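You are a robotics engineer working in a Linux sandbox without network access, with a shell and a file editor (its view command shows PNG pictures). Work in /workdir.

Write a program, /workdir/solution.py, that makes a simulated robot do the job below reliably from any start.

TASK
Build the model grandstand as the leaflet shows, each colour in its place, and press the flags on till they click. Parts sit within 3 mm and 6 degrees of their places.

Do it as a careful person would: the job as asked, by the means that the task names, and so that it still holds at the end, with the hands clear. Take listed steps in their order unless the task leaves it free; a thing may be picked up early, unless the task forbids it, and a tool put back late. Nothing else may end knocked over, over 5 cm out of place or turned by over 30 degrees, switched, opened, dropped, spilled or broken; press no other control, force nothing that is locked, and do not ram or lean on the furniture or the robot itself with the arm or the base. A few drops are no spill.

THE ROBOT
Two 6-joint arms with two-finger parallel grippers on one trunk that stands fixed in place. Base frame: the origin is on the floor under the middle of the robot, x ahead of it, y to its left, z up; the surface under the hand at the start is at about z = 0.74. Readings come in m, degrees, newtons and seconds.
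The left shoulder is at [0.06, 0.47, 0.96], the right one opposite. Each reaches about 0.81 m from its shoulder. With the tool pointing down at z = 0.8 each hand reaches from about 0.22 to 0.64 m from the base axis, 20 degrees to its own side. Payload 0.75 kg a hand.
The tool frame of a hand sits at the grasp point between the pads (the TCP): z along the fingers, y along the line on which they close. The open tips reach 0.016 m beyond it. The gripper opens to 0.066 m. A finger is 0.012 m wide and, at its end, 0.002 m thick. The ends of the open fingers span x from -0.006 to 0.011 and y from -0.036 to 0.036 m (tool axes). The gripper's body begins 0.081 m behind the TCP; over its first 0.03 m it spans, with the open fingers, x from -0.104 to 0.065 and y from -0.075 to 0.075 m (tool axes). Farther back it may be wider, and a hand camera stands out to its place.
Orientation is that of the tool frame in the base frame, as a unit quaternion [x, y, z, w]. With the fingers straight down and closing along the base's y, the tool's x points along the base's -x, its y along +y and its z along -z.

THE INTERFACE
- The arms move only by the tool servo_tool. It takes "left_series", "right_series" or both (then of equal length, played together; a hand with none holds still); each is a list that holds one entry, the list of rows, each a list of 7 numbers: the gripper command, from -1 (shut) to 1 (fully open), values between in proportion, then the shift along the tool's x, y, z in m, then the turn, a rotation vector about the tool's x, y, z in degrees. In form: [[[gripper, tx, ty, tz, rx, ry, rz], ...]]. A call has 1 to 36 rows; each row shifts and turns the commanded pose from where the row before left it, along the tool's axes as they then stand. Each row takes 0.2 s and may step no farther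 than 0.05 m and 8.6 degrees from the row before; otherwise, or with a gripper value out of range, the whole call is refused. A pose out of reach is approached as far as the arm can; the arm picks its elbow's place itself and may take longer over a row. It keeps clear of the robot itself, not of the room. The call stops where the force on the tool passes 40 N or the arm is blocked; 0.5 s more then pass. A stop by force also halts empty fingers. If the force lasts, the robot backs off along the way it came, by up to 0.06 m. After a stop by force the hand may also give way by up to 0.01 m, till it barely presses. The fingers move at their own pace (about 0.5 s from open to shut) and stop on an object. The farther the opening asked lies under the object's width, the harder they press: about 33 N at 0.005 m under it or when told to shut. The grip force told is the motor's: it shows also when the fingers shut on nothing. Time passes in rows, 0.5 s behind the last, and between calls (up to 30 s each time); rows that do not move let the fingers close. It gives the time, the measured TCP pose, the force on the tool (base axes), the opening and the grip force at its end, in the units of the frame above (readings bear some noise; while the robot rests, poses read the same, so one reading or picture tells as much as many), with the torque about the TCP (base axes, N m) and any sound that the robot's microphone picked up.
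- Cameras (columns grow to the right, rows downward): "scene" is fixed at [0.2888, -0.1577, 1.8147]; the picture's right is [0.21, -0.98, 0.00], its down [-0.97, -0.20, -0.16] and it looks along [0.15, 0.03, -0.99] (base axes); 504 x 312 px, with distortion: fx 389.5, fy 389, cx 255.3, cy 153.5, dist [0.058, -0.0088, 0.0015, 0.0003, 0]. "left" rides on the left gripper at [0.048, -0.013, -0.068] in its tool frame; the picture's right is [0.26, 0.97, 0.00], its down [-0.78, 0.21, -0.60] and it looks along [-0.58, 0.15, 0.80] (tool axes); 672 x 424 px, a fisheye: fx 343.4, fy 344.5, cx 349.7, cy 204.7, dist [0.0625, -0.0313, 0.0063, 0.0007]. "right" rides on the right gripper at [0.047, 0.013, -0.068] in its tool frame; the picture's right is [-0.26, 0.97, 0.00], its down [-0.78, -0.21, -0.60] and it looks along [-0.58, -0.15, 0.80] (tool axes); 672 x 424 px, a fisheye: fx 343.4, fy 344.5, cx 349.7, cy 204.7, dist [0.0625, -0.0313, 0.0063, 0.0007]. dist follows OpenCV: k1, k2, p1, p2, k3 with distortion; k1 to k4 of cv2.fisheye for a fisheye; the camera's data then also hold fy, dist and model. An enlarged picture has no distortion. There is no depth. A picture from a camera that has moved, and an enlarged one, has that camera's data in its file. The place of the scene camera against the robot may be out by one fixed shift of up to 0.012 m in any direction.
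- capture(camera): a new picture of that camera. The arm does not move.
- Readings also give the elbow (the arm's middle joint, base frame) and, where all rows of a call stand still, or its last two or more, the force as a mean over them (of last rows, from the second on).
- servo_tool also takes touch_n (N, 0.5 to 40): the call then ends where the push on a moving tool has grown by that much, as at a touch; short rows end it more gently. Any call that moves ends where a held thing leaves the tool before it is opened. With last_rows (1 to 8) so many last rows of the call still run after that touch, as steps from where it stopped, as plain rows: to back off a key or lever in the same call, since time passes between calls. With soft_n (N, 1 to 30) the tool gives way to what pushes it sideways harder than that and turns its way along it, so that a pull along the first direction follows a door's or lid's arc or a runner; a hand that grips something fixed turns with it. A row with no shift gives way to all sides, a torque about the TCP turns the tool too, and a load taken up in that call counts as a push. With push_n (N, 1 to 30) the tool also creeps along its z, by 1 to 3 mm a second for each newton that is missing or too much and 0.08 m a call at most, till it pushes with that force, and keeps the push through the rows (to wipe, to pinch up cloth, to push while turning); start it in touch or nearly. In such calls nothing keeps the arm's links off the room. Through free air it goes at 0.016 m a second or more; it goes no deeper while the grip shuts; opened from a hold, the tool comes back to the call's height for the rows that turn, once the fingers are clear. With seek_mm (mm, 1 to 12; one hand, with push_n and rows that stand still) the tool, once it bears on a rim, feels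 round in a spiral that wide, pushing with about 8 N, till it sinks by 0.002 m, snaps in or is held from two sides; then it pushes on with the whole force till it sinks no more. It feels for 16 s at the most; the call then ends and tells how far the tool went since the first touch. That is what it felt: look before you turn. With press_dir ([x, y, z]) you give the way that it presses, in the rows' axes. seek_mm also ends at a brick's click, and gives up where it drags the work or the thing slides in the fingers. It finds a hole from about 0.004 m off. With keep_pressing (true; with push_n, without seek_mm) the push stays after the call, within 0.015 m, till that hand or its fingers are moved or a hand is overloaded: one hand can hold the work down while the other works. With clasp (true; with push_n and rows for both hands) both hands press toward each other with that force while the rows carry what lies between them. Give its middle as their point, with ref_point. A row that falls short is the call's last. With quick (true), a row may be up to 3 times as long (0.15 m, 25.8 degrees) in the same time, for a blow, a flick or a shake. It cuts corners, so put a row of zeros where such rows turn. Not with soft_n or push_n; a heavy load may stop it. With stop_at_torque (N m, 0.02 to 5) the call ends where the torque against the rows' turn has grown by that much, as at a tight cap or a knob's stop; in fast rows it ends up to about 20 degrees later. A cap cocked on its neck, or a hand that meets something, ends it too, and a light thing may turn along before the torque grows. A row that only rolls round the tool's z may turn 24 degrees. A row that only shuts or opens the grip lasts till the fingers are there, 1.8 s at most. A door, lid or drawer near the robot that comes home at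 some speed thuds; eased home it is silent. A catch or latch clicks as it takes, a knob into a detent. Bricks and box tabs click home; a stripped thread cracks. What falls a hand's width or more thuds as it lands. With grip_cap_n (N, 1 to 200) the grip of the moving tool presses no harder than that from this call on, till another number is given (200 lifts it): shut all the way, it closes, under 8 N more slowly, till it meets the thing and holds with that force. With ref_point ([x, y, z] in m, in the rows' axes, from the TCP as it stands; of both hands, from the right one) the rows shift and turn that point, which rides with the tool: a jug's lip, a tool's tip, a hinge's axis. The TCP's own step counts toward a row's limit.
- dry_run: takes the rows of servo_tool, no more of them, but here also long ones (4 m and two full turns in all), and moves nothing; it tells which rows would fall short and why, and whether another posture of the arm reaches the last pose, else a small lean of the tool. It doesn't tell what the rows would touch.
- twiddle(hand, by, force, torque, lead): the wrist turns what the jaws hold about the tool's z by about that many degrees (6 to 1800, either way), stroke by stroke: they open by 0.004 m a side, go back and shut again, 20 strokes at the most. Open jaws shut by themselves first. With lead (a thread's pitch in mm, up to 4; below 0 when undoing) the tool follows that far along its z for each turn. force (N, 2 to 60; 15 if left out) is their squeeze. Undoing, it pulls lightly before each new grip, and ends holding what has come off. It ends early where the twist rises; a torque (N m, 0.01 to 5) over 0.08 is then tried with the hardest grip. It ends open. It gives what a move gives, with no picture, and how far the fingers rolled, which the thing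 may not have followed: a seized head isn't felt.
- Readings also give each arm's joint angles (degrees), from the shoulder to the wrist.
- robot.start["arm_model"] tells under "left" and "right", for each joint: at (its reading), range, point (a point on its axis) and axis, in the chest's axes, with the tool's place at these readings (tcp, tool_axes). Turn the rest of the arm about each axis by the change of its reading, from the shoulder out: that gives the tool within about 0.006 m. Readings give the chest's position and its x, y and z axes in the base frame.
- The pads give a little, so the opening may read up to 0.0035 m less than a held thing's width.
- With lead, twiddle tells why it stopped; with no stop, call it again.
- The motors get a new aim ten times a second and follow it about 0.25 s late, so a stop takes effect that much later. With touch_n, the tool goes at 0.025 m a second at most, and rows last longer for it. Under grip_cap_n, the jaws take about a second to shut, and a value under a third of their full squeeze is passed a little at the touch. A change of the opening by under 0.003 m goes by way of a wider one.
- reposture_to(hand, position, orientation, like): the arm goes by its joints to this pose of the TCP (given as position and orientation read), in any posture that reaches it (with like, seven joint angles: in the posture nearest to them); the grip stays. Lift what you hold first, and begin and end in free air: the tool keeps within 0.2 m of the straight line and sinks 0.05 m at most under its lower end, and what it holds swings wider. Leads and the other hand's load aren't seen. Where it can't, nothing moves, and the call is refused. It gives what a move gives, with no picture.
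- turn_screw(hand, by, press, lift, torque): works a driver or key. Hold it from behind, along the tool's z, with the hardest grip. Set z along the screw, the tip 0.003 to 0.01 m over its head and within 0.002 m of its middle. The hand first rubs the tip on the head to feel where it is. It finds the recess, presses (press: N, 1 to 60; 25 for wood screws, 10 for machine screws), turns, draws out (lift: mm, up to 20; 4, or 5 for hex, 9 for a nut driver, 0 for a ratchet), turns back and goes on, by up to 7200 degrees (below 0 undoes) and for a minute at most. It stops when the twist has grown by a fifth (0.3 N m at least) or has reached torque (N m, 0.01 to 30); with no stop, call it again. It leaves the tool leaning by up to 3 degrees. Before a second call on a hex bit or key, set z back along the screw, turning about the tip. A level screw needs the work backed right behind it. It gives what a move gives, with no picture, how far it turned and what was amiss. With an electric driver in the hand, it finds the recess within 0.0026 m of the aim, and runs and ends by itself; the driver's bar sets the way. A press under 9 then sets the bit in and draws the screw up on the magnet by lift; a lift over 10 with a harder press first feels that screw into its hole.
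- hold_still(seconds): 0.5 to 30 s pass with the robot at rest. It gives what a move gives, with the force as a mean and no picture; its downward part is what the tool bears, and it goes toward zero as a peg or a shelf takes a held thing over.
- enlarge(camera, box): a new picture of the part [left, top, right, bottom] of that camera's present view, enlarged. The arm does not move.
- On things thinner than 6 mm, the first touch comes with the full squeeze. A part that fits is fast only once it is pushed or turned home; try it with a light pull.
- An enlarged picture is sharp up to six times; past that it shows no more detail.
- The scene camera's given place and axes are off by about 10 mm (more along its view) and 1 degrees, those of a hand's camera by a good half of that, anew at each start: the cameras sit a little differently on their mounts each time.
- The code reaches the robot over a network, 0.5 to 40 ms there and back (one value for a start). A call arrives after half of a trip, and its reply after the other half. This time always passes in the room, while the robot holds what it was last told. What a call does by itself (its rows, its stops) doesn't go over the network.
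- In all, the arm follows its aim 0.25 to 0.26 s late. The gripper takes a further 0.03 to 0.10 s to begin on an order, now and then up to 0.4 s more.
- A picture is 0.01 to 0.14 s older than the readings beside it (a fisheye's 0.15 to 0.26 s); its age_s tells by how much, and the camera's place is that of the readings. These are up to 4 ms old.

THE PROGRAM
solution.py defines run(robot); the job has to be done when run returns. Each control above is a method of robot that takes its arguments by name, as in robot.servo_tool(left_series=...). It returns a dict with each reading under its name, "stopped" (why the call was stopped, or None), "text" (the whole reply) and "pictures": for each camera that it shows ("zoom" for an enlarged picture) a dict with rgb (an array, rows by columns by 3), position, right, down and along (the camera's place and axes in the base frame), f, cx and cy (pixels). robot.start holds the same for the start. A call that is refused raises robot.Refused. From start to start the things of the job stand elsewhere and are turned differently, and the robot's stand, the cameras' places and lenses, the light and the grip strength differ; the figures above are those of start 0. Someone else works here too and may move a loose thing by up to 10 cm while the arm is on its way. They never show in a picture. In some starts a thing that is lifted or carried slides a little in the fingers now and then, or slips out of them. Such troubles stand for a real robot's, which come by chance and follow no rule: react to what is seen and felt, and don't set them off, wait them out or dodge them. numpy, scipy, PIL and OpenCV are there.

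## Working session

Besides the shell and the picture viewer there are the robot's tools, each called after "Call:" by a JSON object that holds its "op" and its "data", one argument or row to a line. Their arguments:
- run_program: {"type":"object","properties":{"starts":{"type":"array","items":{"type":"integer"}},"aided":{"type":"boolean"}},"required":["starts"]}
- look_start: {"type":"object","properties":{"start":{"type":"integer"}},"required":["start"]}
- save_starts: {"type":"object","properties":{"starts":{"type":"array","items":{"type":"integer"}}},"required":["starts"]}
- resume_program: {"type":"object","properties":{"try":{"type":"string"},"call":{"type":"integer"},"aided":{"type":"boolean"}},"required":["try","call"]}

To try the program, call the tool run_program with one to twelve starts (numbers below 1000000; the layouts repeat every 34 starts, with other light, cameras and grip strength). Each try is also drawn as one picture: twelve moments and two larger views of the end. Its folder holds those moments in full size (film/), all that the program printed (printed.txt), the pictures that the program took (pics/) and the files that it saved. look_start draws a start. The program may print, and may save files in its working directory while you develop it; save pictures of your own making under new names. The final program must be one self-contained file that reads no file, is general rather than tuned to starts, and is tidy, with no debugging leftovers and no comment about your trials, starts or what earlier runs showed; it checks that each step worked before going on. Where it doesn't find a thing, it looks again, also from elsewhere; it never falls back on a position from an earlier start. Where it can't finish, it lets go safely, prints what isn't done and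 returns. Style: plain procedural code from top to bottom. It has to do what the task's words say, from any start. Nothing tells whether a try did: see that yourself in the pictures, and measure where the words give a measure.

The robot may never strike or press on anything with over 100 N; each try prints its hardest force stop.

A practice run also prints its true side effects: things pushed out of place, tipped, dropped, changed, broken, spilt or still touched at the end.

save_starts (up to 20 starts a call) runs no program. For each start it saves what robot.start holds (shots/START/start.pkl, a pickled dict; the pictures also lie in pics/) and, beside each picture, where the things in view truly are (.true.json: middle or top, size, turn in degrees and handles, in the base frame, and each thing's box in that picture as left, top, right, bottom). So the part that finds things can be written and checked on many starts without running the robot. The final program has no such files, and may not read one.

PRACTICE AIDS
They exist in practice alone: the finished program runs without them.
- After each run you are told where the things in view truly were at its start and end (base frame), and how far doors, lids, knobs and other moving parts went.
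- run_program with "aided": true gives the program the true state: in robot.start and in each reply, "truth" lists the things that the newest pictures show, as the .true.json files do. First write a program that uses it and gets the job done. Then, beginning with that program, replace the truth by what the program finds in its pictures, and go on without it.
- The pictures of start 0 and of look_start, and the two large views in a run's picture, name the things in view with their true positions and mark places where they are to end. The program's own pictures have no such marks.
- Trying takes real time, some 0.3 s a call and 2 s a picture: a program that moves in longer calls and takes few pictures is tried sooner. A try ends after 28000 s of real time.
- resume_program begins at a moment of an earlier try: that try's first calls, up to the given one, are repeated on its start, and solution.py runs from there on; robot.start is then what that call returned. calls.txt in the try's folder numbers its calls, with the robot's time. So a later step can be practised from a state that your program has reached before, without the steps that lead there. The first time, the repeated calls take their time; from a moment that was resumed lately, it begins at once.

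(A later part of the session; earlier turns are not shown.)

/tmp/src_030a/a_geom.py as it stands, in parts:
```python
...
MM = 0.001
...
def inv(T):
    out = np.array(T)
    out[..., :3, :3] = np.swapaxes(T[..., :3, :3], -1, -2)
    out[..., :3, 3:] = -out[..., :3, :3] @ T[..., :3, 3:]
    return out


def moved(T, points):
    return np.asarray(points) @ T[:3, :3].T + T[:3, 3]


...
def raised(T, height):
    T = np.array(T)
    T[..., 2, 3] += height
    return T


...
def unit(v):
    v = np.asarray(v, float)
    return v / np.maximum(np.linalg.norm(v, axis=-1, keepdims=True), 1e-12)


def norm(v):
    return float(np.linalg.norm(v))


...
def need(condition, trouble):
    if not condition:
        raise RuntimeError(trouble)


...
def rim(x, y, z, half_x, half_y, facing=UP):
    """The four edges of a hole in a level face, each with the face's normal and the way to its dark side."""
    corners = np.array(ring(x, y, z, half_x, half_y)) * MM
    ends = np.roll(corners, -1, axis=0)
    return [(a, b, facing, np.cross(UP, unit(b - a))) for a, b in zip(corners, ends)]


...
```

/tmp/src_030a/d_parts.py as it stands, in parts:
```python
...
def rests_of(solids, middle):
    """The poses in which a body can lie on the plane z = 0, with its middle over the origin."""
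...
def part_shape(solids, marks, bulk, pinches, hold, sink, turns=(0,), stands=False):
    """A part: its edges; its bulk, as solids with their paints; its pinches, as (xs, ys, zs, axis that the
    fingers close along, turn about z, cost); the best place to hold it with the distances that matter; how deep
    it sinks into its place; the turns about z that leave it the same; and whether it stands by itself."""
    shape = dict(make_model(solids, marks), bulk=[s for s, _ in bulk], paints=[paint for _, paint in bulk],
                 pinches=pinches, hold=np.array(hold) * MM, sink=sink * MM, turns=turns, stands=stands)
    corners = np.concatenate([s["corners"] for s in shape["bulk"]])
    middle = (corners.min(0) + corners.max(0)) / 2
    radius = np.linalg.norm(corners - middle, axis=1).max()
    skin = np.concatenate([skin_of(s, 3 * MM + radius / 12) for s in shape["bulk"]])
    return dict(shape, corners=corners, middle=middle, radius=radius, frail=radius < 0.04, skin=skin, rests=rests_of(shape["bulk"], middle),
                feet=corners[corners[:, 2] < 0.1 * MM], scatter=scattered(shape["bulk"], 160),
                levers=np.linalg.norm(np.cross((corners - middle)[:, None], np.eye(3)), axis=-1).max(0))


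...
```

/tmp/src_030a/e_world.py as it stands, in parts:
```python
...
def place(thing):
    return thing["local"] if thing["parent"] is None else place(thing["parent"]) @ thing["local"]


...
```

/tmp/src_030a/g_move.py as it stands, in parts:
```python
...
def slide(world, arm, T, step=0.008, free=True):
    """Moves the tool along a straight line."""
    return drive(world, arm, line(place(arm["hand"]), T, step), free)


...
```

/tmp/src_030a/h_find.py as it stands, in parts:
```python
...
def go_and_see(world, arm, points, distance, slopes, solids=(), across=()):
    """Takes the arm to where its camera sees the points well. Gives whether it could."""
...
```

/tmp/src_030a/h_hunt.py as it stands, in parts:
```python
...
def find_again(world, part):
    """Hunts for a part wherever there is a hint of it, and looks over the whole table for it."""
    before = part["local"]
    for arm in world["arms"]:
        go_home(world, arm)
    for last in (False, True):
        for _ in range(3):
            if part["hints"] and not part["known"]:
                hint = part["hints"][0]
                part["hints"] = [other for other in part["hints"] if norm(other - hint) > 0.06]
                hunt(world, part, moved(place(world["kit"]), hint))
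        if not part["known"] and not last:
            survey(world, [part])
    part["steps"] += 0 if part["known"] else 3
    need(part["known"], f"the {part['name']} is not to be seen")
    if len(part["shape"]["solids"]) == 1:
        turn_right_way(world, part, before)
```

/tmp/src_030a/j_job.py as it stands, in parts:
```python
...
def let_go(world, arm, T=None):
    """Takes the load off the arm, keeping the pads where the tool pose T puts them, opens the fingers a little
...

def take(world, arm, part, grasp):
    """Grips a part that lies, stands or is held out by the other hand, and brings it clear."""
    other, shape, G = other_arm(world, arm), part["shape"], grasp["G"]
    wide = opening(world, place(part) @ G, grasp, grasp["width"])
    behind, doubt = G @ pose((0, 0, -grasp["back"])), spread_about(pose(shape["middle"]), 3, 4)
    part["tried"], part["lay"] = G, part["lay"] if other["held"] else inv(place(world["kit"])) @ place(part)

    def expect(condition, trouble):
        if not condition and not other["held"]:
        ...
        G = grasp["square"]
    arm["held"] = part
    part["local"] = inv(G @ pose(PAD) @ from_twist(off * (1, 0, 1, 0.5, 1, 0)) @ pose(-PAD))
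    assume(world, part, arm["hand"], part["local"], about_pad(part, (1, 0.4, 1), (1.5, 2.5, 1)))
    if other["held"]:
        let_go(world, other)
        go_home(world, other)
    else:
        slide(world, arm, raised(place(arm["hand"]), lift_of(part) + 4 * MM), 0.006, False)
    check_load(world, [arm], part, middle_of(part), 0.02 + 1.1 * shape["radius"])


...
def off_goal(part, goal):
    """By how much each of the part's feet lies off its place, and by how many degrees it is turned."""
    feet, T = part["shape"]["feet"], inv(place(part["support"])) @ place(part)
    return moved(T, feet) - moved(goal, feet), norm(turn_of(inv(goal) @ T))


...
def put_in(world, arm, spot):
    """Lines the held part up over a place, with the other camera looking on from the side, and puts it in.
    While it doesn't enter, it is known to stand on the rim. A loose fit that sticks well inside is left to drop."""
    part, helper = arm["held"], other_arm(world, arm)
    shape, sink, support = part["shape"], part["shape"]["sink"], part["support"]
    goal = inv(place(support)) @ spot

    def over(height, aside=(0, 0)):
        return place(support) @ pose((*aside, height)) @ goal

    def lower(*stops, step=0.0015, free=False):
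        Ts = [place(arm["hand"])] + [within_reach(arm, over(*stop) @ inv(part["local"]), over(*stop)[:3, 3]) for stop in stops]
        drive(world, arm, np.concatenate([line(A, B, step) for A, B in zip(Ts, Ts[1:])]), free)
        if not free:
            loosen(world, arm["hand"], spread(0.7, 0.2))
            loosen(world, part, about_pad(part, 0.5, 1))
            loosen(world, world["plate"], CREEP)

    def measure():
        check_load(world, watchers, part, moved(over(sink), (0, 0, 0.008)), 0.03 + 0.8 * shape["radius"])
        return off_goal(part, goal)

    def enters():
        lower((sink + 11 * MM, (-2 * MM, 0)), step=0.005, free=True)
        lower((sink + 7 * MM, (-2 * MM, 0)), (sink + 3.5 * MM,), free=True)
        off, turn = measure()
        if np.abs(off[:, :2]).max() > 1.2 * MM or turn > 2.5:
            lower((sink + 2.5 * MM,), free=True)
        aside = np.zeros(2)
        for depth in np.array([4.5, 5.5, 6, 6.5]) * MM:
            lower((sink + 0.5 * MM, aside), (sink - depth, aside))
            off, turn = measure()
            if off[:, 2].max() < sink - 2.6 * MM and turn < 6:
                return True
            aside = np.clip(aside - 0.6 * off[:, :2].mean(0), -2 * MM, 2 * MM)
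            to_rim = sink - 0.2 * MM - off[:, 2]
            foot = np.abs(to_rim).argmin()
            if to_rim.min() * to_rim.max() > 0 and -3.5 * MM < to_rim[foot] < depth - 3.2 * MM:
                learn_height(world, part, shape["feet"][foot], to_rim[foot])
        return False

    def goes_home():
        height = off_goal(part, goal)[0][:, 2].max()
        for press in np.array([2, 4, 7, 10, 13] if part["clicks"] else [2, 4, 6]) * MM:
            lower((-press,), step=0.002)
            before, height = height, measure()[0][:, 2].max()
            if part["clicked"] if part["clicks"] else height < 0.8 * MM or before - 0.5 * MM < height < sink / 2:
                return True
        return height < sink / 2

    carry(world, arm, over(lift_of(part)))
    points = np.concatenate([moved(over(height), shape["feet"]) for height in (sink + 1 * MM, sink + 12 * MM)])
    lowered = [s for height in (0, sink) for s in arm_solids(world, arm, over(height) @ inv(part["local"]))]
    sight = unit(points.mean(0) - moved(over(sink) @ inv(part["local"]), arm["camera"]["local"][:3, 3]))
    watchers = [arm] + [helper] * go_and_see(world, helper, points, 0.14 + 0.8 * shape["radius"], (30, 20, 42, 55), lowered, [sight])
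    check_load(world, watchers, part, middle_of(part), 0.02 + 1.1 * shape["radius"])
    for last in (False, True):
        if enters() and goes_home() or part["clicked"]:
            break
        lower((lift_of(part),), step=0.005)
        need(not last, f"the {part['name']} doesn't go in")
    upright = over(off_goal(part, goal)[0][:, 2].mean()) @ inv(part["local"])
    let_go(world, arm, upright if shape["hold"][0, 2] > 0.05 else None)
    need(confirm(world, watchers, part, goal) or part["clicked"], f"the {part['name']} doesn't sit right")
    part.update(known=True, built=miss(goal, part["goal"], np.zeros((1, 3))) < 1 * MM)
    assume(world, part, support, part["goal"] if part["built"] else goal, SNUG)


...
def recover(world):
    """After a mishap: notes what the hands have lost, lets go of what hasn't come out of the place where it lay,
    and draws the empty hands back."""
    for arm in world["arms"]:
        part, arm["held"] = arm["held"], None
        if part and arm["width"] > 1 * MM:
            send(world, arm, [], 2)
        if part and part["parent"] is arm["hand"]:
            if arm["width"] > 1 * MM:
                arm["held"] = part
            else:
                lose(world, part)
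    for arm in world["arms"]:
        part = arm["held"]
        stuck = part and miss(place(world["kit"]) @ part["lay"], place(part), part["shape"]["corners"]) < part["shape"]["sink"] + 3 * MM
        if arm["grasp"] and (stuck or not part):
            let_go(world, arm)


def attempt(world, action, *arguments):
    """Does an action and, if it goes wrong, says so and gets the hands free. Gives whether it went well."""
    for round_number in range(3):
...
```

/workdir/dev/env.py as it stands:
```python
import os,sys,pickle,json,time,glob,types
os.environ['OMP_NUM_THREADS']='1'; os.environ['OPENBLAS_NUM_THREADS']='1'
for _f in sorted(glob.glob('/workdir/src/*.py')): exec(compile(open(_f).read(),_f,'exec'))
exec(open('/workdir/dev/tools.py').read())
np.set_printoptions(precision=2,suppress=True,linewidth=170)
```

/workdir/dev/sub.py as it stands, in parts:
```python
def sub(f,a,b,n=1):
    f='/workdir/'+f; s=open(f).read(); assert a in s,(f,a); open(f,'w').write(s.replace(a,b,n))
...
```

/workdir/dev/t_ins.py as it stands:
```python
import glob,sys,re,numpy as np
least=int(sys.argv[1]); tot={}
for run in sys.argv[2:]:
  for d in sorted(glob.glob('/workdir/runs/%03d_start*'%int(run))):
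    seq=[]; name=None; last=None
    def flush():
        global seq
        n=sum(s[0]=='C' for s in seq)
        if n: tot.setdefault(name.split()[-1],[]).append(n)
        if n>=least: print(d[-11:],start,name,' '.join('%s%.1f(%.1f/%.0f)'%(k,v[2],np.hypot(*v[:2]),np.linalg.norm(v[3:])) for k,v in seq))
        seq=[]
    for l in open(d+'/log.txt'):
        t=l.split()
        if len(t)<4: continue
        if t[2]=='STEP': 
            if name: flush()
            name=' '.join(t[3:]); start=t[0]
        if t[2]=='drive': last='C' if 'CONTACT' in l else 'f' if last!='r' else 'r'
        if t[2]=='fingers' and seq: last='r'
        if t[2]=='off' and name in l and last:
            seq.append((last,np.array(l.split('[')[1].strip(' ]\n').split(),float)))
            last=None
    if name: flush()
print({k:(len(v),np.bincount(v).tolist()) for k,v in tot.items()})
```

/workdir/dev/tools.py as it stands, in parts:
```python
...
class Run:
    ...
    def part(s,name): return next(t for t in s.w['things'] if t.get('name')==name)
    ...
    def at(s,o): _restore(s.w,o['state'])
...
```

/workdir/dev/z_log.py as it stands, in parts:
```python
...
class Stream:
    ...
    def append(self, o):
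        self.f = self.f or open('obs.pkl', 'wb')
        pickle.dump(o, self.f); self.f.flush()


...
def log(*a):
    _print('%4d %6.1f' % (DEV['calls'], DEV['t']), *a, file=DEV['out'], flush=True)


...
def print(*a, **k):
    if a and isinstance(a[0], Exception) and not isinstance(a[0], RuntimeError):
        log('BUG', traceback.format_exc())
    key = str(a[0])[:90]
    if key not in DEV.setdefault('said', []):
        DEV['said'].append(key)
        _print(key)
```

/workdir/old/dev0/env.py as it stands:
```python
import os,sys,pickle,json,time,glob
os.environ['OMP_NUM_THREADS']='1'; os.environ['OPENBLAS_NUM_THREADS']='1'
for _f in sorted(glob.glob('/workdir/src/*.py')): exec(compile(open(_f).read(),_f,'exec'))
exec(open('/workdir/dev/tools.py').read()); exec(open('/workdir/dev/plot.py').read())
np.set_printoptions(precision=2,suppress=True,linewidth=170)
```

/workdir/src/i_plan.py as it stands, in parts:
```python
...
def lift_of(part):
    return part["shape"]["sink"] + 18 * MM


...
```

```bash
cd /workdir && python dev/t_ins.py 4 27 28 29 | cut -c1-260
cat > /tmp/t.py <<'E'
exec(open('/workdir/dev/env.py').read())
import re
for run in (27,29):
  for d in sorted(glob.glob('/workdir/runs/%03d_start*'%run)):
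    s=int(d.split('start')[1]); R=Run(run,s); L=open(d+'/log.txt').read().split('\n')
    out=[]
    for name in ('wall','yellow board','green board'):
        # first contact drive of the put_in
        idx=None; cur=None; offs=[]; seen=False
        for l in L:
            t=l.split()
            if len(t)<4: continue
            if t[2]=='STEP':
                if offs: break
                cur=' '.join(t[3:])
            if cur==name and t[2]=='off':
                if idx is None: idx=int(t[0])
                v=np.array(l.split('[')[1].strip(' ]\n').split(),float)
                if not offs or np.abs(v-offs[-1]).max()>0: offs.append(v)
        if idx is None: continue
        p=R.part(name); ss=[]
        for i in (idx-1,idx):
            if i in R.taken:
                o=R.taken[i]; R.at(o); a=R.w['arms'][o['arm']]
                v=unit(place(p)[:3,3]-place(a['camera'])[:3,3]); ss.append('%s%s el%d az%d'%('LR'[o['arm']],'h' if a['held'] else ' ',np.degrees(np.arcsin(-v[2])),np.degrees(np.arctan2(v[1],v[0]))))
        print(run,s,name[:6].ljust(6),' | '.join(ss).ljust(40),len(offs),' '.join('(%.1f,%.1f,%.1f)'%tuple(v[:3]) for v in offs[:4]),'end y %.1f'%offs[-1][1])
E
python /tmp/t.py
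```

```text
027_start34 219 white row f9.7(3.2/0) C5.5(1.0/1) C0.8(2.5/0) C0.5(0.4/0) C0.2(0.6/0) r4.8(5.3/7) r4.7(5.3/8) r4.7(5.4/7)
027_start34 601 back left post f15.8(0.6/0) C11.0(0.9/1) C4.5(0.5/0) C1.1(0.4/0) C1.5(0.4/1) C2.0(0.4/1) r1.2(0.4/1)
027_start34 690 back right post f15.7(3.3/0) C9.9(0.4/0) C5.4(0.4/0) C0.8(0.1/1) C0.7(0.3/1) r-0.2(1.6/1)
027_start35 430 back left post f15.9(1.0/0) C14.1(0.6/4) C13.7(1.2/1) C13.6(1.4/0) C13.6(1.3/1) f17.1(1.8/4) C13.9(4.0/1) C14.0(0.4/1) C14.3(1.1/2) C14.4(0.6/1)
027_start38 493 yellow board f15.6(1.8/0) C12.0(1.7/0) C11.7(1.4/1) C7.2(0.4/1) C0.1(0.3/0) r0.2(0.2/0)
027_start38 607 front left post f16.4(2.0/0) C12.2(3.8/1) C12.0(2.9/0) C6.4(1.4/1) C-0.1(1.8/1) r-0.0(0.9/0)
027_start38 695 front right post f13.5(1.4/1) C11.9(2.4/1) C11.8(1.7/1) C6.0(0.5/0) C0.1(0.3/0) r0.5(0.4/0) r0.2(0.1/0)
027_start40 343 green figure f12.7(3.6/1) C5.6(2.6/1) C7.0(0.6/1) C2.6(0.6/1) C0.2(1.7/0) r0.1(0.4/1)
027_start40 417 wall f15.7(3.1/0) C10.0(4.5/2) C10.2(1.0/2) C10.1(2.1/2) C9.6(2.2/2) f14.0(9.9/1) C11.5(1.5/1) C11.5(2.2/1) C11.3(1.2/2) C7.4(1.8/3)
027_start40 471 wall f15.9(1.3/0) C11.7(1.7/1) C8.3(2.8/2) C3.6(2.6/1) C-1.1(4.0/1) r-0.3(0.4/0)
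027_start40 506 yellow board f15.9(3.7/0) C11.8(1.5/1) C11.8(3.3/0) C11.8(2.6/1) C5.9(0.6/0) C-0.2(0.9/0) r0.0(0.4/0)
027_start40 549 green board f15.3(0.9/0) C11.2(1.1/1) C12.0(1.8/1) C6.7(0.4/0) C0.1(0.4/0) r-0.1(0.4/1)
027_start40 588 back left post f13.8(0.8/0) C8.0(1.8/1) C2.4(2.2/1) C2.5(4.7/0) C2.2(6.5/1) r2.2(4.9/5) r3.5(0.8/4) r0.1(0.4/3)
027_start41 626 back right post f17.4(1.1/0) C9.5(0.3/0) C9.0(0.5/0) C2.1(0.2/0) C2.1(0.3/1) C1.4(0.5/1) C1.5(0.6/3) r0.2(0.4/1)
027_start41 771 left flag f13.6(6.1/13) C8.3(3.6/11) C9.8(5.4/12) C4.3(0.5/6) C1.6(0.5/1) C0.2(0.5/0) r0.3(0.1/11) r0.4(0.1/1)
027_start42 270 yellow figure f12.7(1.1/0) C7.0(2.4/1) C5.4(0.6/0) C3.4(0.5/0) C-0.2(0.5/0) r0.1(0.4/1)
027_start42 452 yellow board f20.3(2.6/0) C11.3(1.1/1) C9.7(0.4/1) C11.6(1.5/1) C11.5(1.6/0) f18.6(2.6/1) C11.4(1.1/0) C10.5(0.1/1) C11.7(1.8/0) C9.1(0.5/1) C1.9(0.4/0) C0.1(0.4/0) r0.0(1.3/3)
027_start42 664 back right post f15.6(1.0/0) C11.8(2.9/1) C9.6(0.7/1) C8.2(0.5/1) C3.4(0.6/2) C2.2(0.1/2) C2.8(0.2/2) C2.9(0.6/5) C2.2(0.7/6) r-1.7(2.4/1) r0.1(0.7/0)
027_start42 725 front right post f16.2(3.2/0) C10.5(0.8/1) C10.5(0.7/0) C7.3(0.3/1) C0.3(0.4/1) r0.0(0.2/0) r0.0(0.1/0)
027_start45 123 right frame f15.9(1.9/0) C9.3(0.5/0) C10.2(0.3/1) C3.6(0.1/1) C0.1(0.2/0) r0.1(0.3/0)
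027_start45 243 blue row f11.8(1.8/0) C3.8(0.3/0) C0.9(1.7/0) C1.0(2.0/0) C-0.0(3.0/0) r0.0(0.5/1)
027_start45 566 back left post f13.0(3.4/1) C12.3(1.6/2) C12.4(0.3/0) C0.4(0.4/1) C0.5(0.7/1) r0.6(1.5/1)
027_start45 642 back right post f18.3(2.4/1) C9.5(0.6/1) C8.1(0.4/1) C0.8(0.3/0) C0.9(0.7/1) C2.3(1.8/1) r-0.1(2.2/1)
027_start47 496 yellow board f12.7(2.4/1) C10.4(1.6/2) C7.3(2.6/6) C7.3(3.3/6) C8.3(3.2/5) f14.7(3.8/1) C8.7(0.6/0) C0.1(0.6/0) r0.2(0.3/0)
027_start47 606 back left post f14.9(2.0/0) C14.7(1.9/1) C14.3(1.7/1) C14.0(1.0/1) C5.9(0.7/3) C1.2(2.5/2) C1.6(2.4/1) C1.5(3.0/1) r0.5(0.5/2)
027_start47 662 front left post f15.7(0.6/1) C8.4(0.5/0) C0.8(0.1/0) C0.7(0.3/1) C0.7(0.3/1) r0.3(0.1/0)
027_start47 1015 wall f22.8(8.6/1) C12.7(3.3/0) C12.3(2.5/1) C7.0(0.8/1) C2.7(0.3/1) C-0.6(0.3/0) r-0.5(0.4/0) r-0.0(0.2/0)
027_start47 1065 roof f13.1(0.9/0) C9.4(6.1/1) C7.0(2.0/3) C9.1(1.7/0) C8.5(1.1/1) f12.1(1.5/1) C2.7(1.5/1) C-0.2(0.3/0) r-0.1(1.1/0)
027_start49 597 back right post f15.3(3.8/1) C11.4(0.6/1) C6.1(0.3/0) C4.7(0.4/1) C4.7(0.3/1) C4.2(2.1/4) C4.2(2.0/4) C3.8(2.1/6) f15.2(4.2/5) C12.3(2.2/1) C8.6(0.9/0) C0.4(0.5/0) r-0.0(0.2/0)
027_start49 699 roof f13.6(1.3/1) C8.3(0.6/0) C3.9(0.9/2) C1.9(1.8/0) C-0.5(1.9/0) r-0.6(1.4/0)
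029_start36 143 right frame f16.5(0.3/0) C9.8(0.4/0) C4.8(0.2/0) C1.0(0.3/0) C-0.1(0.3/0) r0.0(0.1/0)
029_start36 373 wall f17.0(3.1/1) C9.7(2.1/1) C12.4(6.2/2) C5.9(3.7/3) C10.1(2.5/4) f17.9(2.9/1) C11.4(0.8/1) C7.4(4.0/3) C8.2(0.9/2) C5.8(1.0/0) C0.1(0.9/0) r-0.3(0.4/0)
029_start36 595 back right post f16.3(1.3/0) C10.3(0.3/0) C6.8(0.6/0) C2.3(0.4/1) C3.1(0.3/0) r0.2(0.3/1)
029_start37 398 yellow board f16.2(3.0/0) C9.4(1.1/0) C9.7(1.6/1) C9.0(7.1/2) C11.9(4.3/3) f25.1(1.2/4) C8.1(5.1/7) C10.4(1.3/6) C9.0(0.7/3) C13.2(2.3/3)
029_start39 376 yellow board f15.7(2.3/1) C6.3(2.0/2) C1.1(3.1/1) C0.1(3.5/1) C0.2(0.9/0) r0.4(1.1/0)
029_start41 415 wall f15.1(4.5/1) C9.9(0.2/0) C6.7(0.7/0) C0.7(0.3/1) C-0.1(0.8/0) r-0.2(0.3/0)
029_start43 96 middle frame f16.6(0.6/0) C11.9(2.0/0) C7.3(0.5/0) C1.6(0.3/0) C-0.2(0.4/0) r0.1(0.4/0)
029_start43 682 left flag f13.3(0.7/0) C6.4(0.9/0) C5.1(0.1/0) C1.8(0.6/1) C0.2(0.8/0) r0.4(0.0/0)
029_start43 738 right flag f11.8(0.7/0) C11.6(12.9/2) C0.1(16.0/1) C0.4(3.6/1) C0.7(3.9/1) C0.5(4.2/1) C0.4(5.1/1) C0.4(5.5/2) r0.9(12.0/2) r0.8(12.2/2) r0.2(12.4/2)
029_start44 239 blue row f10.8(0.3/1) C5.0(1.1/1) C1.9(1.5/1) C1.0(1.6/0) C0.7(1.8/0) r0.4(0.5/0)
029_start44 429 yellow board f15.6(0.1/0) C10.2(0.2/1) C9.1(0.8/3) C6.8(0.5/2) C0.1(0.4/0) r0.0(0.2/0)
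029_start46 433 back left post f15.0(2.7/0) C7.8(0.9/0) C12.1(10.1/4) C12.3(10.8/1) C12.2(10.7/1) f21.9(16.4/8) C18.3(14.2/9)
029_start46 721 front left post f16.4(4.2/1) C12.0(3.4/1) C12.4(1.7/2) C10.8(1.9/2) C10.6(1.5/2) f16.2(1.9/1) C11.3(2.9/1) C7.2(0.1/1) C-0.1(1.0/1) r-0.2(0.6/0)
029_start46 885 left flag f19.6(3.6/1) C9.2(3.0/1) C9.1(3.3/1) C6.1(0.6/1) C3.9(1.1/1) C3.8(1.9/2) C0.3(2.0/1) r0.4(0.1/1)
029_start47 373 wall f15.7(0.9/0) C11.5(1.7/0) C11.4(1.2/0) C4.2(0.1/2) C-0.2(0.2/1) r-0.3(0.1/0)
029_start47 822 right flag f14.6(9.0/1) C5.7(1.3/0) C0.1(1.0/1) C1.6(1.9/1) C2.8(3.1/2) C2.4(3.3/2) C0.1(8.4/1) r0.8(9.0/1) r0.2(9.1/0) r0.2(9.0/0)
029_start48 346 wall f14.6(2.5/0) C11.7(1.4/0) C11.8(1.4/1) C4.8(0.2/1) C-0.0(0.1/0) r-0.2(0.1/0)
029_start48 383 yellow board f17.8(1.4/0) C11.1(1.2/0) C5.8(0.2/1) C1.2(0.6/1) C0.2(0.9/0) r-0.0(0.5/0)
029_start48 555 back right post f19.2(3.1/1) C9.5(0.4/0) C8.0(0.7/0) C1.2(0.9/0) C1.2(1.0/0) r-0.0(0.1/2)
029_start50 210 white row f11.4(2.2/0) C4.1(0.4/0) C2.1(2.1/1) C0.7(1.7/1) C0.2(2.8/0) r0.1(0.6/0)
029_start50 513 back left post f16.0(1.3/0) C12.7(1.6/0) C7.7(0.4/0) C2.0(1.5/1) C2.0(1.3/0) r0.7(0.1/1)
{'frame': (70, [0, 0, 47, 20, 3]), 'row': (58, [0, 0, 46, 8, 4]), 'figure': (59, [0, 0, 54, 3, 2]), 'wall': (21, [0, 0, 7, 7, 4, 1, 0, 0, 1, 1]), 'board': (41, [0, 0, 21, 11, 5, 1, 1, 0, 1, 0, 1]), 'post': (93, [0, 1, 54, 19, 10, 3, 1, 2, 2, 0, 1]), 'roof': (1
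27 34 wall   Rh el81 az117 | L  el30 az-105           5 (-0.3,0.3,17.2) (-0.1,0.2,7.4) (0.4,1.0,1.4) (0.2,1.1,0.0) end y -0.1
27 34 yellow Rh el83 az162 | L  el30 az-43            5 (-0.1,1.4,16.5) (-0.2,-0.3,7.5) (0.5,0.1,3.1) (0.2,0.1,0.3) end y 0.0
27 34 green  Rh el76 az-121 | L  el30 az-43           5 (0.3,0.9,17.1) (-0.3,-0.2,7.5) (0.0,0.5,1.1) (0.2,0.4,0.1) end y -0.1
27 35 wall   Rh el82 az-122 | L  el30 az-105          4 (0.5,0.4,17.6) (0.2,0.2,8.5) (0.4,0.8,0.1) (-0.0,-0.2,-0.1) end y -0.2
27 35 yellow Rh el66 az-107 | L  el30 az-59           4 (1.0,0.8,16.3) (-0.2,0.2,7.8) (-0.1,0.3,0.3) (0.4,-0.4,-0.1) end y -0.4
27 35 green  Rh el74 az-118 | L  el42 az-44           4 (0.1,0.7,16.1) (0.1,0.1,8.6) (-0.1,0.2,0.4) (0.3,0.0,-0.0) end y 0.0
27 37 wall   Rh el61 az80 | L  el30 az-13             5 (0.6,1.4,16.3) (0.2,3.3,7.5) (0.4,0.1,6.3) (-0.2,-0.2,0.1) end y 0.3
27 37 yellow Rh el78 az-116 | L  el30 az-120          4 (1.3,-0.1,12.1) (0.5,0.1,9.1) (0.2,-0.0,0.1) (-2.0,0.1,0.1) end y 0.1
27 37 green  Rh el67 az-105 | L  el30 az-44           4 (0.9,-0.0,16.9) (0.3,0.2,8.7) (0.3,-0.2,-0.1) (0.3,-0.2,-0.0) end y -0.2
27 38 wall   Rh el66 az76 | L  el19 az-104            5 (1.4,0.5,16.8) (1.7,0.2,11.5) (0.0,0.3,7.9) (0.2,0.6,-0.4) end y 0.2
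27 38 yellow Rh el64 az-106 | L  el30 az-44           6 (1.6,-0.6,15.6) (1.6,0.5,12.0) (1.2,0.7,11.7) (-0.3,-0.2,7.2) end y 0.1
27 38 green  Rh el70 az-112 | L  el30 az-59           4 (1.1,0.3,15.4) (-0.3,-0.1,7.5) (-0.2,-0.0,0.0) (-0.1,-0.3,-0.0) end y -0.3
27 40 wall   Rh el84 az118 | L  el30 az-104           10 (2.1,2.2,15.7) (0.2,4.5,10.0) (0.4,-0.9,10.2) (0.5,-2.0,10.1) end y -1.8
27 40 yellow Rh el73 az-109 | L  el30 az-28           7 (3.3,1.7,15.9) (1.5,-0.2,11.8) (3.2,1.0,11.8) (2.6,-0.3,11.8) end y 0.3
27 40 green  Rh el73 az-109 | L  el30 az-60           6 (-0.2,0.9,15.3) (0.5,1.0,11.2) (1.7,0.6,12.0) (0.4,-0.1,6.7) end y -0.2
27 41 wall   Rh el83 az132 | L  el20 az-104           5 (-0.2,-0.4,16.2) (-0.1,-1.5,8.9) (-0.5,-0.8,5.1) (-0.5,-0.8,-0.3) end y 2.2
27 41 yellow Rh el79 az-133 | L  el30 az-59           5 (0.5,1.5,16.6) (0.1,-1.7,6.0) (0.3,0.4,5.1) (0.1,0.8,0.3) end y 0.3
27 41 green  Rh el72 az-115 | L  el30 az-60           5 (0.2,0.4,15.8) (0.4,0.5,10.8) (0.2,0.4,7.7) (-0.3,-0.1,0.1) end y -0.4
27 42 wall   Rh el57 az84 | L  el55 az-74             4 (1.1,1.0,16.9) (-0.1,-0.3,8.2) (0.3,0.1,-0.1) (-0.1,-0.2,0.3) end y -0.2
27 42 yellow Rh el82 az-127 | L  el19 az-75           13 (0.5,2.5,20.3) (0.3,1.0,11.3) (-0.1,0.4,9.7) (1.4,-0.5,11.6) end y 0.1
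27 42 green  Rh el75 az-107 | L  el30 az-60           5 (-0.1,-1.2,15.5) (-0.0,-1.8,7.7) (0.3,-0.2,5.9) (0.3,-0.0,0.1) end y -0.2
27 45 wall   Rh el58 az82 | L  el42 az-104            4 (0.9,-0.0,15.5) (-0.2,0.1,7.8) (-0.1,0.1,0.1) (-0.2,-0.0,-0.3) end y -0.0
27 45 yellow Rh el70 az-108 | L  el20 az-90           5 (-1.1,0.1,16.7) (-1.7,-0.8,11.8) (0.0,-0.4,5.7) (0.5,1.0,0.3) end y -0.7
27 45 green  Rh el71 az-107 | L  el30 az-28           5 (1.1,1.8,18.9) (0.2,0.7,9.2) (-0.3,-0.4,8.5) (-0.1,-0.3,0.2) end y -0.1
27 47 wall   Rh el81 az95 | L  el54 az-104            20 (5.9,6.3,22.8) (3.3,0.3,12.7) (2.4,-0.7,12.3) (-0.5,-0.6,7.0) end y -0.2
27 47 yellow Rh el57 az83 | L  el32 az-30             9 (2.2,-0.9,12.7) (0.4,-1.6,10.4) (0.2,-2.6,7.3) (0.3,-3.3,7.3) end y -0.3
27 47 green  Rh el57 az83 | L  el31 az-45             4 (-0.1,0.8,14.5) (-0.3,-0.4,7.3) (0.3,0.3,0.1) (0.3,0.2,0.1) end y 0.2
27 49 wall   Rh el84 az114 | L  el30 az-105           5 (2.1,1.5,16.9) (-0.3,-0.2,7.5) (-0.2,0.1,0.8) (-0.0,0.1,-0.3) end y -0.8
27 49 yellow Rh el48 az83 | L  el41 az-29             5 (2.5,2.6,17.4) (1.6,1.2,11.9) (0.1,-0.4,8.3) (0.6,0.3,0.0) end y 0.3
27 49 green  Rh el73 az-105 | L  el30 az-46           4 (-1.3,-0.1,15.0) (0.3,-0.7,8.1) (0.2,0.1,-0.1) (0.3,0.1,-0.1) end y 0.1
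29 36 wall   Rh el82 az124 | L  el30 az-104           12 (0.6,3.1,17.0) (0.2,-2.1,9.7) (0.6,6.2,12.4) (-1.1,3.5,5.9) end y -0.4
29 36 yellow Rh el79 az-134 | L  el30 az-59           4 (0.6,0.6,15.9) (-0.4,-0.0,7.3) (-0.2,0.0,0.7) (0.3,0.3,0.0) end y 0.3
29 36 green  Rh el79 az-134 | L  el41 az-29           4 (0.0,0.6,17.2) (0.0,0.1,8.6) (0.4,0.2,0.1) (0.5,0.1,-0.1) end y 0.1
29 37 wall   Rh el62 az81 | L  el41 az-105            5 (0.0,-1.4,14.4) (0.2,-1.5,9.5) (0.4,0.8,7.0) (0.3,0.7,-0.1) end y 0.1
29 37 yellow Rh el74 az-112 | L  el20 az-90           10 (-1.2,2.7,16.2) (-0.3,1.1,9.4) (-0.3,1.6,9.7) (0.3,7.1,9.0) end y 2.2
29 37 green  Rh el74 az-111 | L  el30 az-45           5 (-1.6,0.4,15.9) (0.1,1.6,9.9) (0.3,0.1,7.7) (-0.1,0.6,0.2) end y 0.2
29 39 wall   Rh el58 az77 | L  el19 az-105            4 (1.0,-1.4,16.6) (0.2,0.2,9.0) (0.1,0.5,-0.6) (-0.5,-0.1,-0.6) end y -0.1
29 39 yellow Rh el72 az-119 | L  el20 az-89           6 (1.9,1.1,15.7) (-0.5,2.0,6.3) (-0.2,3.1,1.1) (-0.1,3.5,0.1) end y 1.1
29 39 green  Rh el70 az-116 | L  el31 az-59           4 (0.7,2.0,15.2) (0.1,0.3,7.2) (-0.0,0.9,0.3) (0.2,0.3,-0.1) end y 0.3
29 41 wall   Rh el82 az130 | L  el20 az-105           6 (-2.4,-3.8,15.1) (0.2,-0.0,9.9) (-0.4,-0.5,6.7) (0.1,-0.2,0.7) end y 0.3
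29 41 yellow Rh el49 az79 | L  el20 az-89             4 (0.4,1.0,15.8) (0.3,0.3,8.8) (0.1,0.4,0.1) (0.2,0.4,0.1) end y 0.4
29 41 green  Rh el77 az-122 | L  el30 az-59           4 (-0.2,0.1,15.8) (-0.3,0.0,8.2) (0.2,0.2,0.2) (0.3,-0.0,0.1) end y -0.0
29 43 wall   Rh el63 az81 | L  el20 az-105            4 (-0.7,0.7,15.8) (0.3,0.2,8.3) (0.2,-0.0,-1.0) (0.2,0.1,-0.4) end y 0.1
29 43 yellow Rh el75 az-118 | L  el20 az-74           4 (-0.3,0.3,16.1) (-0.1,0.3,7.0) (0.1,0.9,0.2) (0.5,-0.0,-0.0) end y -0.0
29 43 green  Rh el75 az-119 | L  el30 az-29           4 (-0.7,-0.2,15.3) (-0.1,-0.4,7.7) (0.7,0.0,-0.1) (0.4,0.2,-0.0) end y 0.2
29 44 wall   Rh el84 az117 | L  el31 az-105           4 (-1.8,-0.1,12.8) (-0.7,-1.2,3.2) (-0.3,0.1,-0.4) (-0.3,-0.0,-0.2) end y -0.0
29 44 yellow Rh el38 az86 | L  el20 az-74             6 (0.1,0.0,15.6) (0.1,0.1,10.2) (0.3,0.7,9.1) (-0.0,-0.5,6.8) end y -0.1
29 44 green  Rh el85 az23 | L  el29 az-59             4 (0.3,-0.4,14.5) (-0.2,-0.2,7.8) (0.0,-0.0,0.2) (0.2,-0.2,0.1) end y -0.2
29 46 wall   Rh el60 az84 | L  el30 az-105            4 (0.4,0.6,16.9) (0.2,0.7,7.4) (0.3,0.8,-0.2) (-0.1,0.3,-0.2) end y 0.3
29 46 yellow Rh el66 az-100 | L  el41 az0             4 (1.8,1.2,16.8) (-0.3,-0.3,9.1) (0.3,0.0,0.0) (0.3,0.1,0.1) end y 0.1
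29 46 green  Rh el82 az-117 | L  el30 az-59           4 (1.0,2.0,16.6) (0.3,-0.3,6.6) (0.2,0.2,-0.1) (0.0,0.2,-0.1) end y 0.2
29 47 wall   Rh el58 az85 | L  el30 az-105            6 (-0.9,0.2,15.7) (1.7,-0.2,11.5) (1.2,-0.2,11.4) (-0.1,-0.0,4.2) end y -0.1
29 47 yellow Rh el84 az-143 | L  el30 az-29           4 (-0.2,-0.0,14.9) (0.0,-0.4,5.5) (1.1,0.0,-0.0) (0.2,0.1,-0.0) end y 0.1
29 47 green  Rh el77 az-108 | L  el30 az-30           4 (1.0,-1.0,15.4) (-0.1,-0.3,7.7) (1.3,-0.2,-0.5) (0.3,0.2,0.0) end y 0.2
29 48 wall   Rh el45 az84 | L  el42 az-105            6 (-2.5,-0.1,14.6) (1.4,0.1,11.7) (1.3,0.5,11.8) (-0.1,0.1,4.8) end y 0.0
29 48 yellow Rh el43 az82 | L  el29 az-74             6 (0.7,1.2,17.8) (0.7,0.9,11.1) (0.1,-0.2,5.8) (0.3,0.6,1.2) end y 0.5
29 48 green  Rh el74 az-113 | L  el30 az-28           5 (0.6,1.9,16.4) (0.2,0.5,10.5) (-0.1,-0.0,6.1) (0.2,0.4,0.1) end y 0.2
29 50 wall   Rh el83 az128 | L  el20 az-105           5 (0.6,-2.0,15.6) (0.0,-2.1,9.0) (-0.1,0.1,8.4) (0.1,0.3,-0.2) end y -0.6
29 50 yellow Rh el78 az-122 | L  el20 az-74           4 (1.2,0.6,17.4) (-0.2,-0.4,8.2) (0.0,0.2,0.2) (0.2,-0.1,-0.1) end y -0.1
29 50 green  Rh el72 az-110 | L  el30 az-59           4 (-0.2,0.6,15.1) (0.2,0.2,7.7) (0.4,0.2,-0.1) (0.4,0.1,-0.1) end y 0.1
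```

```bash
cd /workdir && python - <<'E'
exec(open('/workdir/dev/sub.py').read())
f='src/j_job.py'
sub(f,'''def take(world, arm, part, grasp):''','''def draw_out(world, arm, height):
    """Lifts the held part straight up, out of whatever it may stand in."""
    slide(world, arm, raised(place(arm["hand"]), height + 4 * MM), 0.006, False)


def take(world, arm, part, grasp):''')
sub(f,'''        slide(world, arm, raised(place(arm["hand"]), lift_of(part) + 4 * MM), 0.006, False)
''','''        draw_out(world, arm, lift_of(part))
''')
sub(f,'''    While it doesn't enter, it is known to stand on the rim. A loose fit that sticks well inside is left to drop."""''',
'''    While it doesn't enter, it is known to stand on the rim. A loose fit that sticks well inside is left to drop.
    A part that shows far aside is drawn out before it is moved across."""''')
sub(f,'''            off, turn = measure()
            if off[:, 2].max() < sink - 2.6 * MM and turn < 6:
                return True
''','''            off, turn = measure()
            if astray():
                break
            if off[:, 2].max() < sink - 2.6 * MM and turn < 6:
                return True
''')
sub(f,'''    def enters():
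''','''    def astray():
        return norm(off_goal(part, goal)[0][:, :2].mean(0)) > 5 * MM

    def enters():
''')
sub(f,'''            before, height = height, measure()[0][:, 2].max()
''','''            before, height = height, measure()[0][:, 2].max()
            if astray():
                return False
''')
sub(f,'''        lower((lift_of(part),), step=0.005)
        need(not last, f"the {part['name']} doesn't go in")
''','''        need(not last, f"the {part['name']} doesn't go in")
        draw_out(world, arm, sink)
        measure()
''')
sub(f,'''    sight = unit(points.mean(0) - moved(over(sink) @ inv(part["local"]), arm["camera"]["local"][:3, 3]))
    watchers = [arm] + [helper] * go_and_see(world, helper, points, 0.14 + 0.8 * shape["radius"], (30, 20, 42, 55), lowered, [sight])
''','''    across = [unit(points.mean(0) - moved(over(sink) @ inv(part["local"]), arm["camera"]["local"][:3, 3]))]
    across += [spot[:3, 1]] * shape["panel"]
    watchers = [arm] + [helper] * go_and_see(world, helper, points, 0.14 + 0.8 * shape["radius"], (30, 20, 42, 55), lowered, across)
''')
sub(f,'''        if arm["grasp"] and (stuck or not part):
            let_go(world, arm)
''','''        if arm["grasp"] and (stuck or not part):
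            let_go(world, arm)
    for arm in world["arms"]:
        if arm["held"]:
            draw_out(world, arm, arm["held"]["shape"]["sink"])
''')
sub(f,'''    """After a mishap: notes what the hands have lost, lets go of what hasn't come out of the place where it lay,
    and draws the empty hands back."""''','''    """After a mishap: notes what the hands have lost, lets go of what hasn't come out of the place where it lay,
    draws the empty hands back and lifts the others."""''')
sub('src/d_parts.py','frail=radius < 0.04, skin=skin, rests=rests_of(shape["bulk"], middle),\n                feet=','frail=radius < 0.04, panel=len(solids) == 1, skin=skin,\n                rests=rests_of(shape["bulk"], middle), feet=')
sub('src/h_hunt.py','len(part["shape"]["solids"]) == 1','part["shape"]["panel"]')
E
grep -n "rests=rests_of" -B2 -A3 src/d_parts.py; sed -n '/^def put_in/,/^def review/p' src/j_job.py; cat src/c_arm.py
```

```text
107-    skin = np.concatenate([skin_of(s, 3 * MM + radius / 12) for s in shape["bulk"]])
108-    return dict(shape, corners=corners, middle=middle, radius=radius, frail=radius < 0.04, panel=len(solids) == 1, skin=skin,
109:                rests=rests_of(shape["bulk"], middle), feet=corners[corners[:, 2] < 0.1 * MM], scatter=scattered(shape["bulk"], 160),
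110-                levers=np.linalg.norm(np.cross((corners - middle)[:, None], np.eye(3)), axis=-1).max(0))
111-
112-
def put_in(world, arm, spot):
    """Lines the held part up over a place, with the other camera looking on from the side, and puts it in.
    While it doesn't enter, it is known to stand on the rim. A loose fit that sticks well inside is left to drop.
    A part that shows far aside is drawn out before it is moved across."""
    part, helper = arm["held"], other_arm(world, arm)
    shape, sink, support = part["shape"], part["shape"]["sink"], part["support"]
    goal = inv(place(support)) @ spot

    def over(height, aside=(0, 0)):
        return place(support) @ pose((*aside, height)) @ goal

    def lower(*stops, step=0.0015, free=False):
        Ts = [place(arm["hand"])] + [within_reach(arm, over(*stop) @ inv(part["local"]), over(*stop)[:3, 3]) for stop in stops]
        drive(world, arm, np.concatenate([line(A, B, step) for A, B in zip(Ts, Ts[1:])]), free)
        if not free:
            loosen(world, arm["hand"], spread(0.7, 0.2))
            loosen(world, part, about_pad(part, 0.5, 1))
            loosen(world, world["plate"], CREEP)

    def measure():
        check_load(world, watchers, part, moved(over(sink), (0, 0, 0.008)), 0.03 + 0.8 * shape["radius"])
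        return off_goal(part, goal)

    def astray():
        return norm(off_goal(part, goal)[0][:, :2].mean(0)) > 5 * MM

    def enters():
        lower((sink + 11 * MM, (-2 * MM, 0)), step=0.005, free=True)
        lower((sink + 7 * MM, (-2 * MM, 0)), (sink + 3.5 * MM,), free=True)
        off, turn = measure()
        if np.abs(off[:, :2]).max() > 1.2 * MM or turn > 2.5:
            lower((sink + 2.5 * MM,), free=True)
        aside = np.zeros(2)
        for depth in np.array([4.5, 5.5, 6, 6.5]) * MM:
            lower((sink + 0.5 * MM, aside), (sink - depth, aside))
            off, turn = measure()
            if astray():
                break
            if off[:, 2].max() < sink - 2.6 * MM and turn < 6:
                return True
            aside = np.clip(aside - 0.6 * off[:, :2].mean(0), -2 * MM, 2 * MM)
            to_rim = sink - 0.2 * MM - off[:, 2]
            foot = np.abs(to_rim).argmin()
            if to_rim.min() * to_rim.max() > 0 and -3.5 * MM < to_rim[foot] < depth - 3.2 * MM:
                learn_height(world, part, shape["feet"][foot], to_rim[foot])
        return False

    def goes_home():
        height = off_goal(part, goal)[0][:, 2].max()
        for press in np.array([2, 4, 7, 10, 13] if part["clicks"] else [2, 4, 6]) * MM:
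            lower((-press,), step=0.002)
            before, height = height, measure()[0][:, 2].max()
            if astray():
                return False
            if part["clicked"] if part["clicks"] else height < 0.8 * MM or before - 0.5 * MM < height < sink / 2:
                return True
        return height < sink / 2

    carry(world, arm, over(lift_of(part)))
    points = np.concatenate([moved(over(height), shape["feet"]) for height in (sink + 1 * MM, sink + 12 * MM)])
    lowered = [s for height in (0, sink) for s in arm_solids(world, arm, over(height) @ inv(part["local"]))]
    across = [unit(points.mean(0) - moved(over(sink) @ inv(part["local"]), arm["camera"]["local"][:3, 3]))]
    across += [spot[:3, 1]] * shape["panel"]
    watchers = [arm] + [helper] * go_and_see(world, helper, points, 0.14 + 0.8 * shape["radius"], (30, 20, 42, 55), lowered, across)
    check_load(world, watchers, part, middle_of(part), 0.02 + 1.1 * shape["radius"])
    for last in (False, True):
        if enters() and goes_home() or part["clicked"]:
            break
        need(not last, f"the {part['name']} doesn't go in")
        draw_out(world, arm, sink)
        measure()
    upright = over(off_goal(part, goal)[0][:, 2].mean()) @ inv(part["local"])
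    let_go(world, arm, upright if shape["hold"][0, 2] > 0.05 else None)
    need(confirm(world, watchers, part, goal) or part["clicked"], f"the {part['name']} doesn't sit right")
    part.update(known=True, built=miss(goal, part["goal"], np.zeros((1, 3))) < 1 * MM)
    assume(world, part, support, part["goal"] if part["built"] else goal, SNUG)


def review(world):


# ---------------------------------------------------------------- the arms

def about(axis, degrees):
    """Rotation matrices about the x, y or z axis (0, 1, 2)."""
    angle = np.radians(degrees)
    R = np.zeros(np.shape(angle) + (3, 3))
    i, j = (axis + 1) % 3, (axis + 2) % 3
    R[..., axis, axis] = 1
    R[..., i, i] = R[..., j, j] = np.cos(angle)
    R[..., j, i], R[..., i, j] = np.sin(angle), -np.sin(angle)
    return R


def poses(rotations, shifts):
    T = np.zeros(np.broadcast_shapes(rotations.shape[:-2], np.shape(shifts)[:-1]) + (4, 4))
    T[..., :3, :3], T[..., :3, 3], T[..., 3, 3] = rotations, shifts, 1
    return T


def tool_reading(reply, name):
    return poses(Rotation.from_quat(reply[name + "_orientation"]).as_matrix(), reply[name + "_position"])


def camera_reading(pic):
    return poses(Rotation.from_matrix(np.c_[pic["right"], pic["down"], pic["along"]]).as_matrix(), pic["position"])


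def arm_build(start, name):
    """The lengths and limits of an arm."""
    model = start["arm_model"][name]
    points = np.array(model["point"] + [model["tcp"]])
    upper = points[3] - points[1]
    outward = np.cross(model["axis"][1], UP)
    return dict(name=name, side=model["axis"][0][2], shoulder=points[1] + start["chest position"],
                upper=norm(upper), bend=np.degrees(np.arctan2(upper @ outward, upper[2])) - model["at"][1],
                fore=norm(points[5] - points[3]), stem=norm(points[7] - points[5]),
                limits=np.delete(model["range"], 2, axis=0))


def forward(arm, q):
    """Tool poses, elbows, wrists and the axes of the four loaded joints, for joint angles."""
    q = np.asarray(q, float) * (arm["side"], 1, 1, arm["side"], 1, arm["side"])
    waist = about(2, q[..., 0])
    fore = waist @ about(1, q[..., 1] + q[..., 2])
    rolled = fore @ about(2, q[..., 3])
    tool = rolled @ about(1, q[..., 4]) @ about(2, q[..., 5])
    elbow = arm["shoulder"] + arm["upper"] * (waist @ about(1, q[..., 1] + arm["bend"]))[..., 2]
    wrist = elbow + arm["fore"] * fore[..., 2]
    axes = waist[..., 1], waist[..., 1], arm["side"] * fore[..., 2], rolled[..., 1]
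    return poses(tool, wrist + arm["stem"] * tool[..., 2]), elbow, wrist, axes


def joints_for(arm, T):
    """Joint angles for tool poses, and by how many degrees they keep off the arm's limits."""
    reach = T[..., :3, 3] - arm["stem"] * T[..., :3, 2] - arm["shoulder"]
    out, far = np.hypot(reach[..., 0], reach[..., 1]), np.linalg.norm(reach, axis=-1)
    a, b = arm["upper"], arm["fore"]
    waist = np.degrees(np.arctan2(reach[..., 1], reach[..., 0]))
    line = np.degrees(np.arctan2(out, reach[..., 2]))
    upper = line - np.degrees(np.arccos(np.clip((a * a + far * far - b * b) / (2 * a * far), -1, 1)))
    fore = line + np.degrees(np.arccos(np.clip((b * b + far * far - a * a) / (2 * b * far), -1, 1)))
    R = np.swapaxes(about(2, waist) @ about(1, fore), -1, -2) @ T[..., :3, :3]
    roll = np.degrees(np.arctan2(R[..., 1, 2], R[..., 0, 2]))
    pitch = np.degrees(np.arccos(np.clip(R[..., 2, 2], -1, 1)))
    spin = np.degrees(np.arctan2(R[..., 2, 1], -R[..., 2, 0]))
    side, lift = arm["side"], upper - arm["bend"]
    q = np.stack([side * waist, lift, fore - lift, side * roll, pitch, side * spin], -1)
    room = np.minimum(q - arm["limits"][:, 0], arm["limits"][:, 1] - q).min(-1) - 4
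    return q, np.minimum.reduce([room, fore - upper - 14, pitch - 12, 110 - np.abs(roll), (out - 0.15) * 200])


def joint_errors(arm, q, errors):
    """By how much the joints truly stand off their readings: an offset, and a sag under the arm's weight."""
    T, elbow, wrist, axes = forward(arm, q)
    levers = (wrist - arm["shoulder"]) / 0.4, (wrist - elbow) / 0.3, T[..., :3, 2], T[..., :3, 2]
    sag = np.zeros(np.shape(q))
    sag[..., 1:5] = errors[9:] * np.stack([np.cross(lever, axis)[..., 2] for lever, axis in zip(levers, axes)], -1)
    return errors[3:9] + sag


def true_tool(arm, errors):
    """Where the tool truly is, if the arm has these errors: a shift of its root (3), offsets (6) and sags (4)."""
    return pose(errors[:3]) @ forward(arm, arm["joints"] + joint_errors(arm, arm["joints"], errors))[0]


def readings_for(arm, T):
    """The joint readings at which the tool truly has the poses T."""
    q = joints_for(arm, pose(-arm["errors"][:3]) @ T @ inv(arm["hand"]["local"]))[0]
    return q - joint_errors(arm, q - joint_errors(arm, q, arm["errors"]), arm["errors"])


def within_reach(arm, T, pivot):
    """The tool pose, tilted about a point by as little as keeps the arm off its full stretch."""
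    wrist = moved(T, (0, 0, -arm["stem"]))
    axis = unit(np.cross(wrist - pivot, arm["shoulder"] - wrist))
    Ts = np.array([pose(pivot, angle * axis) @ pose(-pivot) @ T for angle in np.arange(0, 15, 0.2)])
    q = readings_for(arm, Ts)
    return Ts[np.argmax(np.minimum(arm["limits"][1, 1] - 2 - q[:, 1], q[:, 2] - arm["bend"] - 13).clip(None, 0))]


def droop(arm, q):
    """How far the commands must lie off the joints to bear the arm's weight."""
    out = np.zeros(np.shape(q))
    out[..., 1] = -1.2 * np.sin(np.radians(q[..., 1] + arm["bend"]))
    out[..., 2] = -0.5 * np.sin(np.radians(q[..., 1] + q[..., 2]))
    return out
```

```bash
cd /workdir && python - <<'E'
exec(open('/workdir/dev/sub.py').read())
f='src/j_job.py'
sub(f,'''        need(not last, f"the {part['name']} doesn't go in")
        draw_out(world, arm, sink)
''','''        draw_out(world, arm, sink)
        need(not last, f"the {part['name']} doesn't go in")
''')
E
W=170 dev/lg.sh 029 37 540 560 'drive|fit' | head -30; grep -n "no free way" -B12 -A6 runs/029_start37/log.txt | grep -v " fit " | cut -c1-200
```

```text
1223- 546  901.7    drive r 2 free miss [-0.46  1.05  0.3 ] 0.26 F [-1.6 -0.3  2.5] w 30.1
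1224- 547  903.6    drive r 5 free miss [-0.5  -0.1   0.17] 0.30 F [1.1 1.4 2.8] w 30.1
1228- 549  905.0    drive r 1 free miss [-0.19 -0.07  0.3 ] 0.11 F [0.1 1.  2.9] w 30.1
1229- 550  905.9    fingers r 0.0 -> 9.0
1230- 551  908.0    drive r 6 CONTACT miss [-0.18  0.66 -0.47] 0.15 F [ 3.9  2.1 -6. ] w 9.0
1234- 552  908.0 PLAN back left post right 1.6 pad [ -0.09  -0.05 107.36] w 10.0 tilt 45 az -89 build  
1235: 552  908.0 TROUBLE the right arm has no free way
1236- 553  922.4 STEP back left post
1237- 553  922.4 PLAN back left post right 1.6 pad [ -0.09  -0.05 107.36] w 10.0 tilt 44 az -88 build  
1238- 555  941.3    drive r 70 free miss [ 0.62 -1.75 -0.07] 0.33 F [2.8 2.5 3.6] w 9.0
1239- 556  946.4    drive l 19 free miss [-0.37  1.49  0.55] 0.26 F [-8.7  4.5  3.2] w 65.4
1240- 556  946.4    fingers l 66.0 -> 65.4dev/lg.sh: line 3: printf: 029: invalid octal number
awk: fatal: cannot open file `/workdir/runs/002_start37/log.txt' for reading: No such file or directory
```

```bash
cd /workdir && cat mk.sh && ./mk.sh dev && python -c "import ast;ast.parse(open('solution.py').read())" && python -m pyflakes solution.py 2>/dev/null | head; cp -r src /tmp/src_030
```

```text
#!/bin/sh
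# mk.sh            -> final file;  mk.sh dev [experiment] -> with logging
cd /workdir
if [ "$1" = dev ]; then cat src/*.py dev/z_log.py $2 > solution.py; else cat src/*.py > solution.py; fi
python -c "import ast;ast.parse(open('/workdir/solution.py').read())" && wc -l solution.py
2632 solution.py
```

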